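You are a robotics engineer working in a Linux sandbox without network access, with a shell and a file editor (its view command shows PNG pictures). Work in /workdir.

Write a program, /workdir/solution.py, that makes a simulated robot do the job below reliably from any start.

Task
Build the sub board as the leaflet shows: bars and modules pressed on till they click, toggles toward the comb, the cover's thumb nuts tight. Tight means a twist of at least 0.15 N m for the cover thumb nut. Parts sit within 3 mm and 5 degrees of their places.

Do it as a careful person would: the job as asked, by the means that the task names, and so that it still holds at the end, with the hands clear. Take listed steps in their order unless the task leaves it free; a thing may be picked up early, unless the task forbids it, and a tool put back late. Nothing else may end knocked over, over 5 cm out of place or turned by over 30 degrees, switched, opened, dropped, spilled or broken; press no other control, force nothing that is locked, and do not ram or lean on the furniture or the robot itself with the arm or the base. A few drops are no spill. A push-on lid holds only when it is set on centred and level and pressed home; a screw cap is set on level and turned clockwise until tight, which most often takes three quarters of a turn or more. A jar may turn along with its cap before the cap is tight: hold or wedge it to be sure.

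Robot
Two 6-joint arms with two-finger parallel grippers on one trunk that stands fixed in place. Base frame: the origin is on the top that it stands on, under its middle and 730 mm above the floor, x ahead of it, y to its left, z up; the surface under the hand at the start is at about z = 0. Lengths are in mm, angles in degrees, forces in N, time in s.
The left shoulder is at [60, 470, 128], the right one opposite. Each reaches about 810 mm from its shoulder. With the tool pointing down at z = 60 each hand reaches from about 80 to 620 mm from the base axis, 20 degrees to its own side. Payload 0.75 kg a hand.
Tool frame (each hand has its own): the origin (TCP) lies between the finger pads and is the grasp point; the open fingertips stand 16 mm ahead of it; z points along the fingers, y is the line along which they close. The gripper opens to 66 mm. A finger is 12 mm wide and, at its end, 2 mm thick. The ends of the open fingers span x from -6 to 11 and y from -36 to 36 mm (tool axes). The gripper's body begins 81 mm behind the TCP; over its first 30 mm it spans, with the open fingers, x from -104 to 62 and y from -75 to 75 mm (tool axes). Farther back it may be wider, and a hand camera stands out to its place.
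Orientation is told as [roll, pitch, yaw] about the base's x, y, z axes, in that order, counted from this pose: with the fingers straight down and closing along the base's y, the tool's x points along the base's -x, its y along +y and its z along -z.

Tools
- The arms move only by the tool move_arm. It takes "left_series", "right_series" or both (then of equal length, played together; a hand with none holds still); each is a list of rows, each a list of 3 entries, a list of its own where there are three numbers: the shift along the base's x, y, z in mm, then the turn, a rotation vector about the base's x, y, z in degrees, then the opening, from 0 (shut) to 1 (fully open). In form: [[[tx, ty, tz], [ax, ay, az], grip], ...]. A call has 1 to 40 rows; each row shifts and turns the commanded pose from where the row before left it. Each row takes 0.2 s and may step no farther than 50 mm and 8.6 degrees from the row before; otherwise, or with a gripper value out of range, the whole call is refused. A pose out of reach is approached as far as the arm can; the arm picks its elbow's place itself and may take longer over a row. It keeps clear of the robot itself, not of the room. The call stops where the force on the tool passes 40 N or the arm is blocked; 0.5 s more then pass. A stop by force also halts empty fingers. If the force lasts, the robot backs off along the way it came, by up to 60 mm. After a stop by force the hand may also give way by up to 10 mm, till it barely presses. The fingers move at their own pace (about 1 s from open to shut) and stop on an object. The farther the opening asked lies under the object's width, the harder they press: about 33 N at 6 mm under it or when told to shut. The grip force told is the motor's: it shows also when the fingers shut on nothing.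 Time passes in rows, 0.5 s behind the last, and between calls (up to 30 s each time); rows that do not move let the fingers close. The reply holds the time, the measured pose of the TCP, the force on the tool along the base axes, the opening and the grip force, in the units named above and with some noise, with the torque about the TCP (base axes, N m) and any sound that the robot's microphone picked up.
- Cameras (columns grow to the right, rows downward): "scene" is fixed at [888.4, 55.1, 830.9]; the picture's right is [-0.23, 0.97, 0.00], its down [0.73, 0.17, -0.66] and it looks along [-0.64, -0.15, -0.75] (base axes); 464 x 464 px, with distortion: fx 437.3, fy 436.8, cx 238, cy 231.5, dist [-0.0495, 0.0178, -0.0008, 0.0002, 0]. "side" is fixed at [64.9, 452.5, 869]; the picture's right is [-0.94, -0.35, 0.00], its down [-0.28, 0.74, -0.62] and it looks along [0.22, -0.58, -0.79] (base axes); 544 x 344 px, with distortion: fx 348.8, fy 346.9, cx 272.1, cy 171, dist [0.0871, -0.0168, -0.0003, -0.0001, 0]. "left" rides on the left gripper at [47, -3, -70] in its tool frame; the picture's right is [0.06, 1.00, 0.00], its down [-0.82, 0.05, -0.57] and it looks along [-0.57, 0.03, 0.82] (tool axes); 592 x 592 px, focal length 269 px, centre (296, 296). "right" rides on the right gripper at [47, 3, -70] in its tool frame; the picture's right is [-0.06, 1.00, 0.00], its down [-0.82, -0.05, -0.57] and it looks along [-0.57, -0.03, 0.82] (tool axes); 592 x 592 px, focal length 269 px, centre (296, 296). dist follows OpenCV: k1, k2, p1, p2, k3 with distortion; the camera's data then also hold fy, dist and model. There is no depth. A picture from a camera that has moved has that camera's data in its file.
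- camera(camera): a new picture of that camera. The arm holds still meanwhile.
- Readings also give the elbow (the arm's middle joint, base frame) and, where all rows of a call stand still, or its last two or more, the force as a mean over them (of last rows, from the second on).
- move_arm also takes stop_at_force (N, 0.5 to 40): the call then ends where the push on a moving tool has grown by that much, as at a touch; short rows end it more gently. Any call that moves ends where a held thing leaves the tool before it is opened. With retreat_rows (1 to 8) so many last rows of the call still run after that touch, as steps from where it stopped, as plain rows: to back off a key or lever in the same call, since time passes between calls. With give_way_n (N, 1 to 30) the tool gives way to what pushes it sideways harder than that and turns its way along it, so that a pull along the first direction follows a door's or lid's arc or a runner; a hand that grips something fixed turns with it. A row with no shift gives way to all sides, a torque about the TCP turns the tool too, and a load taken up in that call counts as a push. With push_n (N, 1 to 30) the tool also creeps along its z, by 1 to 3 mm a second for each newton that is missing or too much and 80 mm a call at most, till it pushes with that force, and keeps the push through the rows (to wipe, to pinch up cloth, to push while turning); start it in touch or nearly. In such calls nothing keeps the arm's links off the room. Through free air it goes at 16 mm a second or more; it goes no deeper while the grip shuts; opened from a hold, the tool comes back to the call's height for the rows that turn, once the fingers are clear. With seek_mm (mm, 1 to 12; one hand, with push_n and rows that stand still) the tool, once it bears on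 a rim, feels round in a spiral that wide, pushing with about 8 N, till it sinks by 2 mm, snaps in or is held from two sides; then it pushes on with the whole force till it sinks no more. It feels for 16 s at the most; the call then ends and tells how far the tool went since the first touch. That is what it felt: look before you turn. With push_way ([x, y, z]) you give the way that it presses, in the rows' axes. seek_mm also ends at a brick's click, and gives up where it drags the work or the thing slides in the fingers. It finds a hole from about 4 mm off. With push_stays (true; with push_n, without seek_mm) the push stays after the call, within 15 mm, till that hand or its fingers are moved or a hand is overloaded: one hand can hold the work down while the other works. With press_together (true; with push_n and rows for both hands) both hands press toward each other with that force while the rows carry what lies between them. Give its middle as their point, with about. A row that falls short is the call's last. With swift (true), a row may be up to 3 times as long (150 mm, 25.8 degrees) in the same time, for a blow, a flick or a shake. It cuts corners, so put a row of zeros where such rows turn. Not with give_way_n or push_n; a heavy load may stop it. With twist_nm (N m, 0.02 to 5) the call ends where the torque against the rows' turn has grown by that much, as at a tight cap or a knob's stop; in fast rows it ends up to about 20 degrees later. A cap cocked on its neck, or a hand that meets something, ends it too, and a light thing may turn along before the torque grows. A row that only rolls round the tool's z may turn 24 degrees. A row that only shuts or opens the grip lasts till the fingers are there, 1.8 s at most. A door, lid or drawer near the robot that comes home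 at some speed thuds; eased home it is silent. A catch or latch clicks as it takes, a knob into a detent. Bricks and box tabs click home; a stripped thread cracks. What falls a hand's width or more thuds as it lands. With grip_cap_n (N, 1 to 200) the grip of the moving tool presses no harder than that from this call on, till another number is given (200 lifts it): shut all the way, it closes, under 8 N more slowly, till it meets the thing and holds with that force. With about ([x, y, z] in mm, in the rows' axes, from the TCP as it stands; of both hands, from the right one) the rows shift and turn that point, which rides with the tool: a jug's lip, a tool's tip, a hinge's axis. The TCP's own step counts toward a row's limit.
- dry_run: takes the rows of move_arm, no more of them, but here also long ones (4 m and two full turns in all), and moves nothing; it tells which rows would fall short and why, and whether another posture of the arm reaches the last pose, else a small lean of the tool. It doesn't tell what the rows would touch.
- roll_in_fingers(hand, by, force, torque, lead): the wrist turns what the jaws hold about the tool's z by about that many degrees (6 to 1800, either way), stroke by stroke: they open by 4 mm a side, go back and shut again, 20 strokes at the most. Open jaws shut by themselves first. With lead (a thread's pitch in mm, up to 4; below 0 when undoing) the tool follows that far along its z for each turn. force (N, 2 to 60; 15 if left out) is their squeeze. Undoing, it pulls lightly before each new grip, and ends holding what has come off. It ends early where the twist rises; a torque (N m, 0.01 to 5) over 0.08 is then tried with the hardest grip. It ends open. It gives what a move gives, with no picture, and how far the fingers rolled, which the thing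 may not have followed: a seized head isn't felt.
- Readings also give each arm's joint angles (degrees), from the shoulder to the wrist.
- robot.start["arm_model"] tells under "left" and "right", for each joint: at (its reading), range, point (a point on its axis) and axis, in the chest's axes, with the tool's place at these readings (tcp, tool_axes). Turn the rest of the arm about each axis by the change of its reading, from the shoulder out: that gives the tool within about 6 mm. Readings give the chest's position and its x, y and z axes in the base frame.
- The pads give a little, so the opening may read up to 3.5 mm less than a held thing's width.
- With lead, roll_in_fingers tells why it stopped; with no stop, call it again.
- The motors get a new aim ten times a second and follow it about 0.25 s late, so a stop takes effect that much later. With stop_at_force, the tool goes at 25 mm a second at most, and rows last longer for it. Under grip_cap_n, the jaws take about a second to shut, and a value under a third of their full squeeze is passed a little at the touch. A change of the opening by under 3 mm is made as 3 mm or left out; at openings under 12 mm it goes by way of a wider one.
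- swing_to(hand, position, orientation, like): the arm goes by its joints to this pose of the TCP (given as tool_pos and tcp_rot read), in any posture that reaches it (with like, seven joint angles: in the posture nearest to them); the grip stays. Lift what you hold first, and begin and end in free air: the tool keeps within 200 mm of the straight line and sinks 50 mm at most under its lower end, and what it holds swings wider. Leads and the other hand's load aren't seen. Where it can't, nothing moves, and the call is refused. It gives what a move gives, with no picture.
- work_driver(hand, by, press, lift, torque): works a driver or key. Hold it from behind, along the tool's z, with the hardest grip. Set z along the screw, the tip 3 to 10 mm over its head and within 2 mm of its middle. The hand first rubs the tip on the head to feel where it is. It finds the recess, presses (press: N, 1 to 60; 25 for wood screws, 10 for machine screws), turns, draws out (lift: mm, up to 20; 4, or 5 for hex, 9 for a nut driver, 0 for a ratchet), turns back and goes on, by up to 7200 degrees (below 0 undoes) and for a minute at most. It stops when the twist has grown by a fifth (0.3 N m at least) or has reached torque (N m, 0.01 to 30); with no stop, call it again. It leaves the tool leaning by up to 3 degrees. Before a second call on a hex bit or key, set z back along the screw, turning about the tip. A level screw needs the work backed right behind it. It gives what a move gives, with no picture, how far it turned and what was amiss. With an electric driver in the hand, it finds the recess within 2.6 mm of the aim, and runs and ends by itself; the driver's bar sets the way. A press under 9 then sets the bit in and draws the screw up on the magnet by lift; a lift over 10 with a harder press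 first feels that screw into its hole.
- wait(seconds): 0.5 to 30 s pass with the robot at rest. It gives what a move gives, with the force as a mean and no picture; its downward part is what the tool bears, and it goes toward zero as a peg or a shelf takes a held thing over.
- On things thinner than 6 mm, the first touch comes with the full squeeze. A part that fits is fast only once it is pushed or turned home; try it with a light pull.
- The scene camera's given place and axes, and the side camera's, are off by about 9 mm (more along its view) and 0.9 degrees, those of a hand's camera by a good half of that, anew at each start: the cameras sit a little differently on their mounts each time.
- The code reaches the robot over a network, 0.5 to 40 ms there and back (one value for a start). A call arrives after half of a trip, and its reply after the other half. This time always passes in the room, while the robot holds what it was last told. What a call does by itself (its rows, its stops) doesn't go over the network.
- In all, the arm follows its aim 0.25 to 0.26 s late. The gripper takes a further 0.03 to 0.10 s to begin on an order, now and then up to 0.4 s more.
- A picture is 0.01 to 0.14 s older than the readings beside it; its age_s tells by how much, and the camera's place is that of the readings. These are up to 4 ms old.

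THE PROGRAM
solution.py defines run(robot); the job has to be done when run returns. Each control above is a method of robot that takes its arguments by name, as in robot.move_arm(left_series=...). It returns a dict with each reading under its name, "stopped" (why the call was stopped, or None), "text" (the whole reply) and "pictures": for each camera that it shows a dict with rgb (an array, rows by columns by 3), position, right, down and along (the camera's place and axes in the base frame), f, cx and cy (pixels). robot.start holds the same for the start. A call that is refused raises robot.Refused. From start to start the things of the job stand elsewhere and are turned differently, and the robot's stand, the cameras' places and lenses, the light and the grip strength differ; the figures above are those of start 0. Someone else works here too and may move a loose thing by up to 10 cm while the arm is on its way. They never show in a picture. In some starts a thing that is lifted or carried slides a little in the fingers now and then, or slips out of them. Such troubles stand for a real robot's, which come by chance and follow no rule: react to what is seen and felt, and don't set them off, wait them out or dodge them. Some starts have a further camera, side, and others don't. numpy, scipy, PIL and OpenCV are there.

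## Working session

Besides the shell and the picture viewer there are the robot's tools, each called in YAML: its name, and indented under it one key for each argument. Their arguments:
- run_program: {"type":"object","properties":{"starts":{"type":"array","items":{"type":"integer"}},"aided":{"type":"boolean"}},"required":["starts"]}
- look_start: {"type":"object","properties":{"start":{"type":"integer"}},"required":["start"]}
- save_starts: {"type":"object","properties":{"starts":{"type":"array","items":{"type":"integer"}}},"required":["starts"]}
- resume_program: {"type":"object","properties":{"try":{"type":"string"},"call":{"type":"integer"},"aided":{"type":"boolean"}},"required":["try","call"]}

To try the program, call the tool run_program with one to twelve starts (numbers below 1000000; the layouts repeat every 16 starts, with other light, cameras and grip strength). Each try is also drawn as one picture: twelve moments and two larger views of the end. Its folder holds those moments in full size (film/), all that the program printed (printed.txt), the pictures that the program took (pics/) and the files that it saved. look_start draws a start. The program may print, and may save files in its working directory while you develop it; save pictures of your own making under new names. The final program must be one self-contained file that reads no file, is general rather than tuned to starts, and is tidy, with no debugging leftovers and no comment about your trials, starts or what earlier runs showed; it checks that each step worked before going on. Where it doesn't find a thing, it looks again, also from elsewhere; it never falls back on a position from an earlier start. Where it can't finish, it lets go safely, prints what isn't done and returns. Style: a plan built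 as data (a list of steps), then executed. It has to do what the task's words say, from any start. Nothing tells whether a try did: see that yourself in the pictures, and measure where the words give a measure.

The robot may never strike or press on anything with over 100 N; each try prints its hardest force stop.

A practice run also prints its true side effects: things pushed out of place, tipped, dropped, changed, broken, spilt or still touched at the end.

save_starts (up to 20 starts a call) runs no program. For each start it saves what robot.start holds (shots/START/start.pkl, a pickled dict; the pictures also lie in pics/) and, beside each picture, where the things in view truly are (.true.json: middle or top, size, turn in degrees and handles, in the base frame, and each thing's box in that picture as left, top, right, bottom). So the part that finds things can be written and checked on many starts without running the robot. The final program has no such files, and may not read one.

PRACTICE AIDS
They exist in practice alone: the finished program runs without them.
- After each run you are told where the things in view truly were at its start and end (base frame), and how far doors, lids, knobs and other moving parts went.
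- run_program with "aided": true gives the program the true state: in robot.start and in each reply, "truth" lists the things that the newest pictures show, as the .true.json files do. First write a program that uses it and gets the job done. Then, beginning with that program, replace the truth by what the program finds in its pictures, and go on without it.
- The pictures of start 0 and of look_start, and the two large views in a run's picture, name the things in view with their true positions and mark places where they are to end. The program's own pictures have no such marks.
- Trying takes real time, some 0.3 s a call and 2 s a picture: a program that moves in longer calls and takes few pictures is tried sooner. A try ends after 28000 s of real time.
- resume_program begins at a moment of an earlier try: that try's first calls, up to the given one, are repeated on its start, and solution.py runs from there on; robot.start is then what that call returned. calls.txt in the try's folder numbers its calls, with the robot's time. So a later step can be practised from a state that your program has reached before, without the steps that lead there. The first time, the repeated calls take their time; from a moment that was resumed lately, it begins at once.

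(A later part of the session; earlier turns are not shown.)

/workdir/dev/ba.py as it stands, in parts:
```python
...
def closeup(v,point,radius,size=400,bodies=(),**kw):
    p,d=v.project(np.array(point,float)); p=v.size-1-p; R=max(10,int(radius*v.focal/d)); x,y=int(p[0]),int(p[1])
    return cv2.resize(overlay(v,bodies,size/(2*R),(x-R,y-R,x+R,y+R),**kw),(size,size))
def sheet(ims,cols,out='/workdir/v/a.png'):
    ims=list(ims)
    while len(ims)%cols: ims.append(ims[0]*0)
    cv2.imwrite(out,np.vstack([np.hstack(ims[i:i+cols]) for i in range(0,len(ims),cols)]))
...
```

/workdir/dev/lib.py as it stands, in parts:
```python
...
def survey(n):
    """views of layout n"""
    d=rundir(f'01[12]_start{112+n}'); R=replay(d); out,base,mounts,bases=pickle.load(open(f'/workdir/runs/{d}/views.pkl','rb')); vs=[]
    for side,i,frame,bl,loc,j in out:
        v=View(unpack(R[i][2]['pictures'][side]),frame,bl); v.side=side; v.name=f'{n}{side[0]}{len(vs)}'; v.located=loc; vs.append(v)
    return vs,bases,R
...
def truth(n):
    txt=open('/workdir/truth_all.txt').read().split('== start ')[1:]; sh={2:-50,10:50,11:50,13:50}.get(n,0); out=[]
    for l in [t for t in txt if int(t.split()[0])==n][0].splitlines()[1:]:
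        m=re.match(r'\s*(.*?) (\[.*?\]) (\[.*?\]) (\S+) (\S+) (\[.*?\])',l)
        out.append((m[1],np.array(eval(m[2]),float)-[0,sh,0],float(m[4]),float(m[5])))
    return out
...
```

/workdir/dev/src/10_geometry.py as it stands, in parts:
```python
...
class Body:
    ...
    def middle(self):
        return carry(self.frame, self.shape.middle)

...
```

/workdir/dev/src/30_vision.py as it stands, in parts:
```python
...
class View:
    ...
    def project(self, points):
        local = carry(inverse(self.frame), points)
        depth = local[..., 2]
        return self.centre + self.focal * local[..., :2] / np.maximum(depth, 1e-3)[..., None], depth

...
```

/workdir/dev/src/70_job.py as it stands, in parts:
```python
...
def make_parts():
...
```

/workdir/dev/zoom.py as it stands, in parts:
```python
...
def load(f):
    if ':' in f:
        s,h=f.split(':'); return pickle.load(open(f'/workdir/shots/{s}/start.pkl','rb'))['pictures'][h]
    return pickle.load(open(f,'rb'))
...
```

```bash
cd /workdir/dev; cat > v1.py <<'E'
from lib import *
ims=[]
for a in sys.argv[1:]:
    n,name=a.split(':'); n=int(n); vs,bases,R=survey(n); F=pickle.load(open(f'found{n}.pkl','rb')); ps=make_parts()
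    for p in ps: p.frame=F[p.name]
    p=[p for p in ps if name in p.name][0]; m=p.middle()
    v=min(vs,key=lambda v:np.linalg.norm(v.project(m)[0]-(296,330))+1e3*(v.project(m)[1]<0))
    print(a,m,'down',p.frame[2,:3].round(2),'long axis',p.frame[:3,1].round(2),[t for t in truth(n) if t[0] in p.name])
    v.name=a; ims.append(closeup(v,m,85,440,[p],r=.6))
sheet(ims,3)
E
python3 v1.py 4:main 5:neutral 7:neutral 6:comb 10:comb 12:comb
```

```text
4:main [526.23 195.79  28.05] down [-0.09  0.95 -0.31] long axis [ 0.32 -0.    0.95] [('main switch', array([526., 196.,  28.]), 0.0, 108.0)]
5:neutral [ 441.8  -280.35   21.93] down [-1.  0.  0.] long axis [ 1.   -0.03  0.  ] [('neutral bar', array([ 442., -280.,   22.]), -2.0, 90.0)]
7:neutral [501.47 -22.    21.66] down [-1.  0.  0.] long axis [ 0.05 -1.    0.  ] [('neutral bar', array([502., -22.,  22.]), -87.0, 90.0)]
6:comb [ 466.06 -109.98   21.55] down [0.43 0.   0.9 ] long axis [-0.07  1.    0.  ] [('comb busbar', array([ 465., -110.,   22.]), -86.0, 23.0)]
10:comb [ 424.89 -180.18   21.54] down [0.42 0.   0.91] long axis [ 0.12 -0.99  0.  ] [('comb busbar', array([ 426., -180.,   22.]), 97.0, 23.0)]
12:comb [411.42 -68.82  21.3 ] down [ 0.42 -0.    0.91] long axis [ 0.02 -1.   -0.  ] [('comb busbar', array([412., -69.,  22.]), 91.0, 23.0)]
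```

```bash
cd /workdir/dev; ls; wc -l src/*; cat build.sh
```

```text
all5.sh
an3.py
an5.py
ba.py
base.py
build.sh
cal_010_start106.pkl
cal_010_start107.pkl
cams0.pkl
cams1.pkl
cams2.pkl
cams3.pkl
cams4.pkl
cams5.pkl
cams6.pkl
debug.py
e1.py
e2.py
e3.py
e4.py
e5.py
ev.py
fing0.py
fing1.py
found0.pkl
found1.pkl
found10.pkl
found11.pkl
found12.pkl
found13.pkl
found14.pkl
found15.pkl
found2.pkl
found3.pkl
found4.pkl
found5.pkl
found6.pkl
found7.pkl
found8.pkl
found9.pkl
g1.py
h1.py
h2.py
h3.py
hooks.py
k1.py
k2.py
k3.py
k4.py
k5.py
kin0.py
lg.sh
lib.py
m1.py
m2.py
m3.py
m4.py
m5.py
m6.py
m7.py
m8.py
m9.py
mkres.py
mont.py
o1.txt
o2.txt
old_geometry.py
old_vision.py
res.py
scene0.pkl
src
src_old15
t1.py
t10.py
t11.py
t12.py
t13.py
t2.py
t3.py
t4.py
t5.py
t6.py
t7.py
t8.py
t9.py
tints.npy
u1.py
u10.py
u2.py
u3.py
u4.py
u5.py
u6.py
u7.py
u8.py
u9.py
v1.py
x1.py
x2.py
x3.py
x4.py
x5.py
x6.py
x7.py
zoom.py
   256 src/10_geometry.py
   177 src/20_shapes.py
   280 src/30_vision.py
   269 src/35_search.py
   337 src/40_arm.py
   248 src/50_plan.py
   180 src/60_bench.py
   156 src/65_hands.py
   112 src/70_job.py
  2015 total
#!/bin/bash
# build.sh [experiment.py]: dev build with recorder; build.sh final: the plain program
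cd /workdir/dev
join() { first=1; for f in "$@"; do [ $first = 1 ] || printf '\n\n'; first=0; cat $f; done; }
if [ "$1" = final ]; then join src/*.py > ../solution.py
else (join src/*.py; echo; echo "main = globals().get('run')"; cat debug.py; [ -f hooks.py ] && cat hooks.py; [ -n "$1" ] && cat "$@") > ../solution.py; fi
cd ..; python3 -c "import solution" && wc -l solution.py
```

```bash
cd /workdir/dev; cat src/40_arm*; cat src/50_plan*
```

```text
# ----------------------------------------------------------------------------------------------
# An arm: its kinematics, what its camera has taught about them, and its moves
# ----------------------------------------------------------------------------------------------
UPPER_ARM, CRANK, FOREARM, WRIST_TO_TOOL, LONGEST_REACH = 305.94, 11.31, 300.0, 199.7, 590.0
JOINT_LOW, JOINT_HIGH = np.array([-150, -95, 10, -150, 8, -172]), np.array([150, 68, 174, 150, 123, 172])
FINGERS_DOWN = np.diag([-1.0, 1.0, -1.0])
STILL = np.array([0.05, 0.2, 0.12, 0.08, 0.08, 0.08])
YIELD = np.array([0.2, 0.2, 0.2, 0.35, 0.35, 0.35])
SETTLED = np.array([1, 1, 0.6, 0.6, 0.6, 0.6])


def hinge(axis, degrees):
    cos, sin = np.cos(degrees * RAD), np.sin(degrees * RAD)
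    i, j = (axis + 1) % 3, (axis + 2) % 3
    axes = np.zeros(np.shape(degrees) + (3, 3))
    axes[..., axis, axis], axes[..., i, i], axes[..., j, j], axes[..., j, i], axes[..., i, j] = 1, cos, cos, sin, -sin
    return axes


def linkage(shoulder, joints):
    """The tool's frame, the elbow, the wrist, and the axes of the six joints."""
    q = np.moveaxis(joints, -1, 0)
    turret = hinge(2, q[0])
    elbow = shoulder + UPPER_ARM * (turret @ hinge(1, q[1] + CRANK))[..., 2]
    fore = turret @ hinge(1, q[1] + q[2]) @ hinge(2, q[3])
    wrist = elbow + FOREARM * fore[..., 2]
    hand = fore @ hinge(1, q[4]) @ hinge(2, q[5])
    axes = [turret[..., 2], turret[..., 1], turret[..., 1], fore[..., 2], fore[..., 1], hand[..., 2]]
    return pose(wrist + WRIST_TO_TOOL * hand[..., 2], hand), elbow, wrist, axes


def solve_joints(shoulder, frames):
    """The joints, elbow up, that put the tool at these frames or as near as the arm stretches."""
    axes = frames[..., :3, :3]
    wrist = frames[..., :3, 3] - WRIST_TO_TOOL * axes[..., 2] - shoulder
    out = np.hypot(wrist[..., 0], wrist[..., 1])
    cos = (out ** 2 + wrist[..., 2] ** 2 - UPPER_ARM ** 2 - FOREARM ** 2) / (2 * UPPER_ARM * FOREARM)
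    bend = np.arccos(np.clip(cos, -1, 1))
    lean = np.arctan2(out, wrist[..., 2]) - np.arctan2(FOREARM * np.sin(bend), UPPER_ARM + FOREARM * np.cos(bend))
    turret = np.arctan2(wrist[..., 1], wrist[..., 0])
    rest = np.swapaxes(hinge(2, turret / RAD) @ hinge(1, (lean + bend) / RAD), -1, -2) @ axes
    return np.stack([turret, lean - CRANK * RAD, bend + CRANK * RAD, np.arctan2(rest[..., 1, 2], rest[..., 0, 2]),
                     np.arccos(np.clip(rest[..., 2, 2], -1, 1)), np.arctan2(rest[..., 2, 1], -rest[..., 2, 0])],
                    axis=-1) / RAD


def joint_room(joints):
    """Degrees between the joints and their nearest limit; a stretched elbow counts as one."""
    room = np.minimum(joints - JOINT_LOW, JOINT_HIGH - joints).min(-1)
    return np.minimum(room, joints[..., 2] - 33)


def gravity_load(shoulder, joints):
    """The torque of the arm's own weight on each joint, in N m."""
    tool, elbow, wrist, axes = linkage(shoulder, joints)
    weights = [(1, 7.8, shoulder + 0.75 * (elbow - shoulder)), (2, 7.3, elbow + 0.62 * (wrist - elbow)),
               (5, 9.5, carry(tool, (-7, 0, -102)))]
    return np.array([sum(weight * np.cross(Z, place - pivot) @ axis for last, weight, place in weights if j <= last)
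                     for j, (pivot, axis) in enumerate(zip([shoulder, shoulder, elbow] + [wrist] * 3, axes))]) / 1000


class Calibration:
    """A Kalman filter for where the tool truly is in the kit's frame, given the joint readings."""
    OFFSET, SAG, BASE, TOOL, LOCAL = (slice(6 * i, 6 * i + 6) for i in range(5))
    LOCAL_DOUBT = np.array([0.8, 0.8, 1.0, 0.25, 0.25, 0.2])
    USUAL_LOAD = np.array([0, 6, 4, 0, 0, 0])

    def __init__(self, shoulder, base):
        self.shoulder, self.base = shoulder, base
        self.state = np.zeros(30)
        self.spread = np.diag(np.r_[1, 0.7, 0.7, 3.2, 2.5, 1.5, 0, 0.1, 0.3, 1, 1, 0, 7, 7, 5, 0.3, 0.3, 0.6,
                                    1, 1, 2, 0.3, 0.3, 0.5, self.LOCAL_DOUBT] ** 2)

    def base_frame(self, state=None):
        return nudged(self.base, (self.state if state is None else state)[self.BASE])

    def tool(self, joints, state=None):
        state = self.state if state is None else state
        load = gravity_load(self.shoulder, joints) - self.USUAL_LOAD
        read = linkage(self.shoulder, joints + state[self.OFFSET] + state[self.SAG] * load)[0]
        return nudged(self.base_frame(state) @ read @ nudged(pose(), state[self.TOOL]), state[self.LOCAL])

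    def rough_joints(self, frames):
        read = inverse(self.base_frame()) @ frames @ inverse(nudged(pose(), self.state[self.TOOL]))
        return solve_joints(self.shoulder, read) - self.state[self.OFFSET]

    def rough_linkage(self, joints):
        tool, elbow, wrist, _ = linkage(self.shoulder, joints + self.state[self.OFFSET])
        base = self.base_frame()
        return base @ tool @ nudged(pose(), self.state[self.TOOL]), carry(base, elbow), carry(base, wrist)

    def joints(self, frame):
        joints = wanted = self.rough_joints(frame)
        for _ in range(3):
            joints = joints + wrapped(wanted - self.rough_joints(self.tool(joints)))
        return joints

    def travelled(self, degrees):
        keep = np.ones(30)
        keep[self.LOCAL] = np.exp(-np.linalg.norm(degrees) / 60)
        self.state *= keep
        self.spread *= np.outer(keep, keep)
        self.spread[self.LOCAL, self.LOCAL] += np.diag((1 - keep[self.LOCAL] ** 2) * self.LOCAL_DOUBT ** 2)

    def loosen(self, shift):
        """Allows for a board that has slid on the table."""
        self.spread[self.BASE, self.BASE] += doubt((shift, shift, 0), (0, 0, shift / 8))

    def predict(self, joints, mount):
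        """The camera's frame, how it follows the state, and its doubt."""
        camera = self.tool(joints) @ mount
        rates = np.array([offset(self.tool(joints, self.state + 0.01 * e) @ mount, camera) for e in np.eye(30)]).T
        rates *= 100
        return camera, rates, rates @ self.spread @ rates.T + doubt(0.25, 0.08)

    def correct(self, rates, before, step, after):
        gain = self.spread @ rates.T @ np.linalg.inv(before)
        self.state += gain @ step
        self.spread += gain @ (after - before) @ gain.T


class Lag:
    """Learns by how much each joint trails its command: a bias, sag under load, and friction."""

    def __init__(self):
        self.state = np.array([[0, 0, 0.06], [0.2, -0.17, 0.7], [0, -0.1, 0.4], [0, -0.3, 0.17], [0, -0.3, 0.23],
                               [0, 0, 0.12]])
        self.spread = np.array([np.diag([0.5, 0.3 if j > 2 else 0.05, 0.1 + 0.3 * self.state[j, 2]]) ** 2
                                for j in range(6)])

    def expect(self, load, way):
        return (self.state * np.c_[np.ones(6), load, way]).sum(1)

    def learn(self, load, way, lag, moved, noise):
        terms = np.c_[np.ones(6), load, way]
        for j in np.flatnonzero(moved):
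            gain = self.spread[j] @ terms[j] / (terms[j] @ self.spread[j] @ terms[j] + noise ** 2)
            self.state[j] += gain * (lag[j] - self.state[j] @ terms[j])
            self.spread[j] -= np.outer(gain, terms[j] @ self.spread[j])

    def forget(self, degrees):
        self.spread[:, 0, 0] += degrees ** 2


def eased(frames, step):
    """The frames of rows that follow a path with a gentle start and end, at most step mm apart."""
    shifts = np.linalg.norm(np.diff(frames[:, :3, 3], axis=0), axis=1)
    turns = np.linalg.norm(rotvec(frames[1:, :3, :3] @ np.swapaxes(frames[:-1, :3, :3], 1, 2)), axis=1)
    way = np.r_[0, np.cumsum(np.maximum(shifts / step, turns / min(7.5, step / 3)) + 1e-9)]
    count = 1
    while True:
        pace = np.minimum(0.4 * np.minimum(np.arange(1, count + 1), np.arange(count, 0, -1)), 1)
        if pace.sum() >= way[-1]:
            break
        count += 1
    places = np.interp(np.cumsum(pace) / pace.sum() * way[-1], way, np.arange(len(way)))
    index = np.minimum(places.astype(int), len(frames) - 2)
    return [nudged(frames[i], (p - i) * offset(frames[i + 1], frames[i])) for i, p in zip(index, places)]


class Arm:
    def __init__(self, robot, side, base):
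        self.robot, self.side = robot, side
        self.shoulder = np.array([60, 470 if side == 'left' else -470, 127.9])
        self.calibration, self.lag = Calibration(self.shoulder, base), Lag()
        self.mount = nominal_mount(side)
        self.grip, self.way, self.parked = 1.0, np.zeros(6), False
        self.held, self.in_hand, self.clicked = None, None, False
        self.read(robot.start)
        self.assume_command()

    def read(self, reply):
        side = self.side
        axes = Rotation.from_euler('xyz', reply[side + '_tcp_rot'], degrees=True).as_matrix() @ FINGERS_DOWN
        self.reply, self.reading = reply, pose(reply[side + '_tool_pos'], axes)
        self.joints = solve_joints(self.shoulder, self.reading)
        self.opening, self.force = reply[side + '_opening'], np.array(reply[side + '_ft_force'])

    def assume_command(self):
        """Guesses the command after the robot has changed it by itself."""
        lag = self.lag.expect(gravity_load(self.shoulder, self.joints), self.way)
        self.command, self.guessing = linkage(self.shoulder, self.joints + lag)[0], True

    def restate_command(self):
        """Tells the robot the command outright, so that it is known again. For use in free air."""
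        self.assume_command()
        angles = Rotation.from_matrix(self.command[:3, :3] @ FINGERS_DOWN).as_euler('xyz', degrees=True)
        try:
            self.call('swing_to', hand=self.side, position=self.command[:3, 3].tolist(), orientation=angles.tolist(),
                      like=list(self.reply[self.side + '_joint angles']))
            self.guessing = bool(self.reply['stopped'])
        except self.robot.Refused:
            self.lag.forget(0.5)

    def tool(self):
        return self.calibration.tool(self.joints)

    def call(self, control, **arguments):
        before = self.joints
        self.read(getattr(self.robot, control)(**arguments))
        self.calibration.travelled(self.joints - before)
        self.parked = False
        self.clicked |= 'snap' in self.reply['text'] or 'click' in self.reply['text']
        return self.reply

    def play(self, frames, **options):
        """Commands these frames, one a row. Tells whether the arm got through them."""
        for first in range(0, len(frames), 40):
            rows = []
            for frame in frames[first:first + 40]:
                step = offset(frame, self.command)
                rows.append([step[:3].tolist(), step[3:].tolist(), self.grip])
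                self.command = frame
            reply = self.call('move_arm', **{self.side + '_series': rows}, **options)
            if reply['stopped'] or 'out of reach' in reply['text']:
                self.assume_command()
                return False
        return True

    def follow(self, legs, step=40, touch=False, **options):
        """Moves along legs, each an array of joint angles, and allows for the joints' lag."""
        frames, before, command = [], self.joints, self.command
        for leg in legs:
            last = leg[-1] - leg[-min(len(leg), 5)]
            moving = (np.abs(last) > 0.3) | (np.abs(leg[-1] - leg[0]) > STILL)
            self.way = np.where(moving, np.sign(last), self.way)
            lead = self.lag.expect(gravity_load(self.shoulder, leg[-1]), self.way)
            old_lead = wrapped(solve_joints(self.shoulder, command) - leg[0])
            share = np.minimum(np.linspace(0, 3, len(leg)), 1)[:, None]
            path = linkage(self.shoulder, leg + old_lead + share * (lead - old_lead))[0]
            frames += eased(path, step)
            command = path[-1]
        through = self.play(frames, **options)
        if through and not touch:
            self.lag.forget(min(0.2, 0.02 + np.abs(self.joints - before).max() / 100))
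            self.learn(moving, 0.15 if step < 20 else 0.4)
        return through

    def commanded(self):
        return self.joints + wrapped(solve_joints(self.shoulder, self.command) - self.joints)

    def learn(self, moved, noise):
        self.lag.learn(gravity_load(self.shoulder, self.joints), self.way, self.commanded() - self.joints, moved, noise)

    def straight(self, start, goal):
        """The joint angles of a straight way from the joint angles start to the tool frame goal."""
        end = self.calibration.joints(goal)
        path = solve_joints(self.shoulder, line(*linkage(self.shoulder, np.array([start, end]))[0], 16))
        return np.unwrap(np.vstack([start, path[1:]]), period=360, axis=0)

    def move(self, goal, step=12, **options):
        return self.follow([self.straight(self.joints, goal)], step, **options)

    def miss(self, goal, point=(0, 0, TIP)):
        """The step that would bring this point of the tool to where it lies at goal."""
        return offset(goal @ pose(point), self.tool() @ pose(point))

    def settle(self, goal, tolerance, tries, point=(0, 0, TIP)):
        for _ in range(tries):
            if np.abs(self.miss(goal, point) * SETTLED).max() < tolerance:
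                return True
            self.move(goal, 10)
        return False

    def rates(self, point):
        """How this point of the tool shifts and turns with a degree of each joint."""
        here = self.tool() @ pose(point)
        return np.array([offset(self.calibration.tool(self.joints + 0.1 * e) @ pose(point), here) for e in np.eye(6)]).T * 10

    def bear(self, goal, point, newtons, steer=0.8):
        """Bears down by so much more, and steers the point of the tool sideways toward where it lies at goal."""
        rates, miss = self.rates(point), self.miss(goal, point)
        miss[2] = 0
        change = steer * np.linalg.solve(rates, miss) - YIELD * rates[2] / RAD / 1000 * newtons
        path = linkage(self.shoulder, self.commanded() + np.array([0.5, 1])[:, None] * change)[0]
        return self.play(path)

    def set_opening(self, width, **options):
        self.grip = float(np.clip(width / FULL_OPENING, 0, 1))
        parked = self.parked
        self.play([self.command], **options)
        self.parked = parked

    def picture(self):
        """A new view, placed by the kinematics alone."""
        return self.view_of(self.robot.camera(camera=self.side)['pictures'][self.side])

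    def view_of(self, picture):
        fingers = np.split(carry(inverse(self.mount), both_fingers(FINGER_HULL, self.opening)), 2)
        return View(picture, self.tool() @ self.mount, [ConvexHull(finger).equations for finger in fingers])

    def locate(self, view, marks, scene):
        """Corrects the view's place, and the calibration, by the marks. Gives the fit."""
        camera, rates, spread = self.calibration.predict(self.joints, self.mount)
        rough = np.trace(spread[:3, :3]) > 25
        view.frame = camera
        fit = fit_camera(view, marks, scene, spread, 8000 if rough else 600, 5 if rough else 2)
        if fit.score > (0.5 if rough else 0.4) and fit.support > (150 if rough else 25):
< truncated lines 299-329 >
...t], FINGER_CORNERS[second]
        points.append(a + np.linspace(start, end, count)[:, None] * (b - a))
        ahead.append(points[-1] + unit(b - a))
        weight += [worth] * count
    points, ahead = both_fingers(np.vstack(points), opening), both_fingers(np.vstack(ahead), opening)
    seen = view.inside(view.project(points)[0], 4)
    edges = Edges(points[seen], (ahead - points)[seen], np.zeros(seen.sum(), int), np.zeros((seen.sum(), 3)),
                  np.tile(weight, 2)[seen])
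    return view, edges.points, edges.tangents, edges, view.eye
# ----------------------------------------------------------------------------------------------
# Room to move: a map of heights, ways through the air, and routes of grasps
# ----------------------------------------------------------------------------------------------
@functools.lru_cache(maxsize=96)
def outline_heights(shape, frame_bytes):
    """The corner and the heights, mm by mm, of a shape seen from above."""
    body = Body('', shape, np.frombuffer(frame_bytes).reshape(4, 4))
    corners = body.corners()
    low, high = np.floor(corners.min(0)[:2]).astype(int), np.ceil(corners.max(0)[:2]).astype(int)
    xs, ys = np.arange(low[0], high[0] + 1.0), np.arange(low[1], high[1] + 1.0)
    eye = np.r_[(low + high) / 2 + 0.01, 1e5]
    heights = np.empty((len(xs), len(ys)), np.float32)
    for first in range(0, len(xs), 50):
        x, y = np.meshgrid(xs[first:first + 50], ys, indexing='ij')
        rays = (np.c_[x.ravel(), y.ravel(), np.zeros(x.size)] - eye) / eye[2]
        heights[first:first + 50] = np.maximum(eye[2] - cast([body], eye, rays).depth, -500).reshape(x.shape)
    return low, heights


class Relief:
    """The heights of the table and of the bodies on it."""

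    def __init__(self, bodies, low=(-120, -800), high=(840, 720)):
        self.low = np.array(low, int)
        self.heights = np.zeros(np.array(high, int) - self.low, np.float32)
        for body in bodies:
            corner, patch = outline_heights(body.shape, body.frame.tobytes())
            first = np.maximum(corner - self.low, 0)
            last = np.minimum(corner - self.low + patch.shape, self.heights.shape)
            if np.all(last > first):
                here = self.heights[first[0]:last[0], first[1]:last[1]]
                skip = first - (corner - self.low)
                np.maximum(here, patch[skip[0]:skip[0] + len(here), skip[1]:skip[1] + here.shape[1]], out=here)
        self.maps = {}

    def grown(self, radius):
        """The cell size and the map in which each height spreads by radius, or shrinks."""
        if radius not in self.maps:
            cell = 1 if radius < 8 else 4
            heights = cv2.dilate(self.heights, np.ones((cell, cell), np.uint8), anchor=(0, 0))[::cell, ::cell]
            span = np.arange(-(abs(radius) // cell), abs(radius) // cell + 1)
            disc = (np.hypot(*np.meshgrid(span, span)) <= abs(radius) / cell + 0.3).astype(np.uint8)
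            self.maps[radius] = cell, (cv2.dilate if radius > 0 else cv2.erode)(np.ascontiguousarray(heights), disc)
        return self.maps[radius]

    def under(self, points, radius=0):
        cell, heights = self.grown(radius)
        index = np.clip(((points[..., :2] - self.low + 0.5) / cell).astype(int), 0, np.array(heights.shape) - 1)
        return heights[index[..., 0], index[..., 1]]

    def gap(self, points, radius):
        """For each set of points, its least height over whatever stands within radius."""
        return (points[..., 2] - self.under(points, radius)).min(-1)

    def hand_gap(self, tools, openings, radii=(2, 5, 12)):
        """The height that the gripper has to spare at each of these tool frames."""
        gap = self.gap(carry_all(tools, HAND_SKIN), radii[2]) - 6
        for points, radius, margin in ((FINGER_END, radii[0], 0.3), (FINGER_SHANK, radii[1], 2)):
            for side in (1, -1):
                aside = tools[:, None, :3, 1] * (side * np.reshape(openings, (-1, 1, 1)) / 2)
                gap = np.minimum(gap, self.gap(carry_all(tools, points * (1, side, 1)) + aside, radius) - margin)
        return gap

    def arm_gap(self, elbows, wrists):
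        share = np.linspace(0, 0.8, 7)[:, None]
        return self.gap(wrists[:, None] + share * (elbows - wrists)[:, None], 44) - 40


def foot_room(arm, tools, openings):
    """How far the hand keeps outside the zone that the robot guards about the arm's own foot."""
    tools = inverse(arm.calibration.base_frame()) @ tools
    balls = carry_all(tools, HAND_BALLS[:, [0, 1, 3]]) - arm.shoulder * (1, 1, 0)
    balls += tools[:, None, :3, 1] * (np.reshape(openings, (-1, 1)) * HAND_BALLS[:, 2])[..., None]
    return (np.linalg.norm(balls - np.clip(balls, ARM_FOOT.low, ARM_FOOT.high), axis=2) - HAND_BALLS[:, 4]).min(1)


def trunk_room(arm, tools, points=HAND_SKIN):
    """How far these points of the tool keep from the robot's trunk."""
    points = carry_all(inverse(arm.calibration.base_frame()) @ tools, np.vstack([points, FINGER_HULL[:1]]))
    return (np.hypot(points[..., 0], points[..., 1]) - np.where(points[..., 2] < 130, 60, 35)).min(1)


def raised(arm, joints, height):
    """The joint angles of a way up till the tool is at height: straight, but drawn in where the reach ends."""
    read = linkage(arm.shoulder, joints)[0]
    frames = line(read, shifted(read, max(height - arm.calibration.rough_linkage(joints)[0][2, 3], 0) * Z), 16)
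    wrists = frames[:, :3, 3] - WRIST_TO_TOOL * frames[:, :3, 2] - arm.shoulder
    reach = max(LONGEST_REACH, np.linalg.norm(wrists[0]))
    out = np.hypot(wrists[:, 0], wrists[:, 1])
    excess = np.maximum(out - np.sqrt(reach ** 2 - wrists[:, 2] ** 2), 0)
    path = solve_joints(arm.shoulder, shifted(frames, -excess[:, None] * unit(wrists * (1, 1, 0))))
    path = np.unwrap(np.vstack([joints, path[1:]]), period=360, axis=0)
    return np.clip(path, np.minimum(JOINT_LOW, joints), np.maximum(JOINT_HIGH, joints))


def air_way(arm, end, relief, load):
    """Legs from where the arm is to the joint angles end: up, across and down. load rides with the tool."""
    best, bulk = None, HAND_SKIN if load is None else np.vstack([HAND_SKIN, load])
    for height in range(40, 341, 20):
        up, down = raised(arm, arm.joints, height), raised(arm, end, height)[::-1]
        share = np.linspace(0, 1, 12 + int(np.abs(down[0] - up[-1]).max() / 2))[:, None]
        for bow in (0, 6, 12, 20):
            across = up[-1] + share * (down[0] - up[-1])
            across[:, 0] += np.sign(arm.shoulder[1]) * bow * np.sin(np.pi * share[:, 0])
            tools, elbows, wrists = arm.calibration.rough_linkage(across)
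            room = trunk_room(arm, tools, bulk)
            if room.min() >= min(25, room[0] - 3, room[-1] - 3):
                break
        gap = min(relief.hand_gap(tools, arm.opening, (12, 12, 24)).min(), relief.arm_gap(elbows, wrists).min(),
                  foot_room(arm, tools, arm.opening).min() + 20, np.inf if load is None else relief.gap(carry_all(tools, load), 12).min())
        if best is None or gap > best[0] + 1:
            best = gap, [leg for leg in (up, across, down) if np.abs(leg[-1] - leg[0]).max() > 0.02]
        if gap > 26:
            break
    return best


Grasps = namedtuple('Grasps', 'frames widths costs groups pinches')
Leg = namedtuple('Leg', 'arm grasp pinch target final')
APPROACH_GAP = 5.0
LEG_COST = 10.0


def list_grasps(kind):
    """Every tool frame, in the part's frame, that takes one of its pinches. Twins share a group."""
    rows = []
    for number, pinch in enumerate(kind.pinches):
        first = -Z if abs(pinch.axis[2]) < 0.5 else X
        for group, (degrees, side) in enumerate(itertools.product(range(0, 360, 15), (1, -1))):
            along, across = turn(degrees * pinch.axis) @ first, side * pinch.axis
            pad = (0 if kind.twins is ANY_WAY and degrees == 0 else PAD_X, 0, TIP - PAD_DEPTH)
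            frame = pose(pinch.point, np.c_[np.cross(across, along), across, along]) @ inverse(pose(pad))
            rows += [(twin @ frame, pinch.width, pinch.cost, 48 * number + group, number) for twin in kind.twins]
    return Grasps(*[np.array(column) for column in zip(*rows)])


def resting(kind, down, place=(0, 0, 0), yaw=0.0):
    """The frame of a part that rests with this direction down, its middle over place."""
    axes = turn(yaw * Z) @ swing(down, -Z)
    middle = axes @ kind.shape.middle
    return pose(np.array(place, float) - (middle[0], middle[1], (kind.shape.points @ axes[2]).min()), axes)


def open_grasps(kind, grasps, frame):
    """The grasps whose fingers can come straight down beside the part as it lies."""
    tools = frame @ grasps.frames
    rows = np.flatnonzero((angle(tools[:, :3, 2], -Z) < 66) & (np.abs(tools[:, 2, 1]) < 0.36))
    if len(rows):
        lifted = shifted(frame, 300 * Z - frame[:3, 3])
        own = Relief([Body('', kind.shape, lifted)], (-200, -200), (200, 200))
        wide = grasps.widths[rows] + 2 * APPROACH_GAP
        rows = rows[own.hand_gap(lifted @ grasps.frames[rows], wide, (1, 3, 12)) > 0]
    return rows


def grasp_costs(arm, relief, tools, widths, final=False):
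    """How awkward each tool frame is for the arm: infinite where it cannot be."""
    joints = arm.calibration.rough_joints(tools)
    room = np.minimum(joint_room(joints), joint_room(arm.calibration.rough_joints(shifted(tools, 35 * Z))))
    cost = np.full(len(tools), np.inf)
    rows = np.flatnonzero(room > 2)
    if len(rows):
        tools, widths = tools[rows], widths[rows]
        wide = widths + (6 if final else 2 * APPROACH_GAP)
        free = np.minimum(relief.hand_gap(tools, wide, (0, 2, 12) if final else (2, 5, 12)),
                          relief.arm_gap(*arm.calibration.rough_linkage(joints[rows])[1:])) > 0
        own = np.minimum(foot_room(arm, tools, wide), trunk_room(arm, tools))
        free &= own > -6
        rows, tools, wide, own = rows[free], tools[free], wide[free], own[free]
    if len(rows):
        tilt = angle(tools[:, :3, 2], -Z)
        cost[rows] = ((tilt / (4 if final else 25)) ** 2 + 3 * (tools[:, 2, 1] / 0.2) ** 2
                      + 4 * np.exp(-room[rows] / 8) + np.abs(joints[rows, 5]) / 150 + np.abs(joints[rows, 3]) / 90
                      + 3 * (relief.hand_gap(tools, wide, (4, 12, 24)) < 0) + 5 * np.exp(-own / 6)
                      + np.maximum(-np.sign(arm.shoulder[1]) * tools[:, 1, 3] - 100, 0) / 40)
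    return cost


def free_spots(relief, radius, count=16):
    """Level, open places on the table or the board, well apart, the roomiest first."""
    x, y = np.meshgrid(np.arange(120, 500, 10.0), np.arange(-490, 320, 10.0))
    spots = np.c_[x.ravel(), y.ravel(), np.zeros(x.size)]
    spots[:, 2] = relief.under(spots)
    reach = int(radius) + 6
    inside = np.minimum(spots[:, :2] - (BOARD_X[0], BOARD_Y[0]), (BOARD_X[1], BOARD_Y[1]) - spots[:, :2]).min(1)
    level = np.where(inside > 0, (inside > reach) & (np.abs(spots[:, 2] - BOARD_TOP) < 0.5),
                     (spots[:, 2] < 0.5) & (np.abs(spots[:, 1]) < 250))
    spots = spots[level & (relief.under(spots, reach) < spots[:, 2] + 0.5)]
    crowding = sum(np.minimum(relief.under(spots, reach + more) - spots[:, 2], 60) for more in (12, 32, 60, 92))
    chosen = []
    for spot in spots[np.argsort(crowding, kind='stable')]:
        if len(chosen) < count and all(np.linalg.norm(spot - other) > 75 for other in chosen):
            chosen.append(spot)
    return chosen


def plan_route(part, goal, arms, relief, barred=()):
    """The first leg, and the cost, of the cheapest chain of grasps and set-downs that brings the part to goal.

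    With no goal, the part is only to go to some free place. Barred grasps have failed before."""
    kind, grasps = part.kind, list_grasps(part.kind)
    groups = grasps.groups.max() + 1

    def costs(frames, rows, final=False):
        """For each frame, arm and group of grasps: the least cost, and the grasp that has it."""
        table, choice = np.full((len(frames), len(arms), groups), np.inf), np.zeros((len(frames), len(arms), groups), int)
        tools = (frames[:, None] @ grasps.frames[rows]).reshape(-1, 4, 4)
        for a, arm in enumerate(arms):
            cost = grasp_costs(arm, relief, tools, np.tile(grasps.widths[rows], len(frames)), final)
            cost = cost.reshape(len(frames), -1) + grasps.costs[rows] / 2
            for column, row in enumerate(rows):
                better = cost[:, column] < table[:, a, grasps.groups[row]]
                table[better, a, grasps.groups[row]] = cost[better, column]
                choice[better, a, grasps.groups[row]] = row
        return table.reshape(len(frames), -1), choice.reshape(len(frames), -1)

    start, start_choice = costs(part.frame[None], open_grasps(kind, grasps, part.frame))
    for side, tool in barred:
        alike = np.abs(part.frame @ grasps.frames[start_choice[0]] - tool)[:, :3, :3].max((1, 2)) < 0.2
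        start[0, alike & np.repeat([arm.side == side for arm in arms], groups)] += 6
    if not np.isfinite(start.min()):
        return None, np.inf
    rows = open_grasps(kind, grasps, part.frame if goal is None else goal)
    frames, extra = [part.frame if goal is None else goal], [0.0]
    table, choice = costs(frames[0][None], rows[(grasps.pinches[rows] == 0) & (goal is not None)], True)
    if (start + table).min() > LEG_COST:
        spots = free_spots(relief, np.hypot(*(kind.shape.bounds[1] - kind.shape.middle)[:2]))
        spots = [spot for spot in spots if goal is not None or np.linalg.norm(spot - part.middle()) > 200]
        for down, cost in kind.rests:
            if cost is not None and spots:
                yaws = (0,) if kind.twins is ANY_WAY and down[2] else range(0, 360, 30)
                places = np.array([resting(kind, down, spot, yaw) for spot in spots for yaw in yaws])
                more = costs(places, open_grasps(kind, grasps, places[0]))
                kept = 0 if goal is not None else 10 * (angle(part.frame[:3, :3] @ down, -Z) > 30)
                frames, extra = frames + list(places), extra + [cost + kept] * len(places)
                table, choice = np.vstack([table, more[0]]), np.vstack([choice, more[1]])
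    to_go = np.r_[0, np.full(len(frames) - 1, np.inf)] if goal is not None else np.array(extra)
    for _ in range(4):
        holding = (table + to_go[:, None]).min(0) + LEG_COST
        to_go[1:] = np.minimum(to_go, (table + holding).min(1) + extra)[1:]
    totals = start + table + to_go[:, None] + LEG_COST
    place, column = np.unravel_index(totals.argmin(), totals.shape)
    if not np.isfinite(totals[place, column]):
        return None, np.inf
    taken, left = start_choice[0, column], choice[place, column]
    target = frames[place] @ grasps.frames[left] @ inverse(grasps.frames[taken])
    pinch = kind.pinches[grasps.pinches[taken]]
    return Leg(arms[column // groups], grasps.frames[taken], pinch, target, place == 0), totals[place, column]
```

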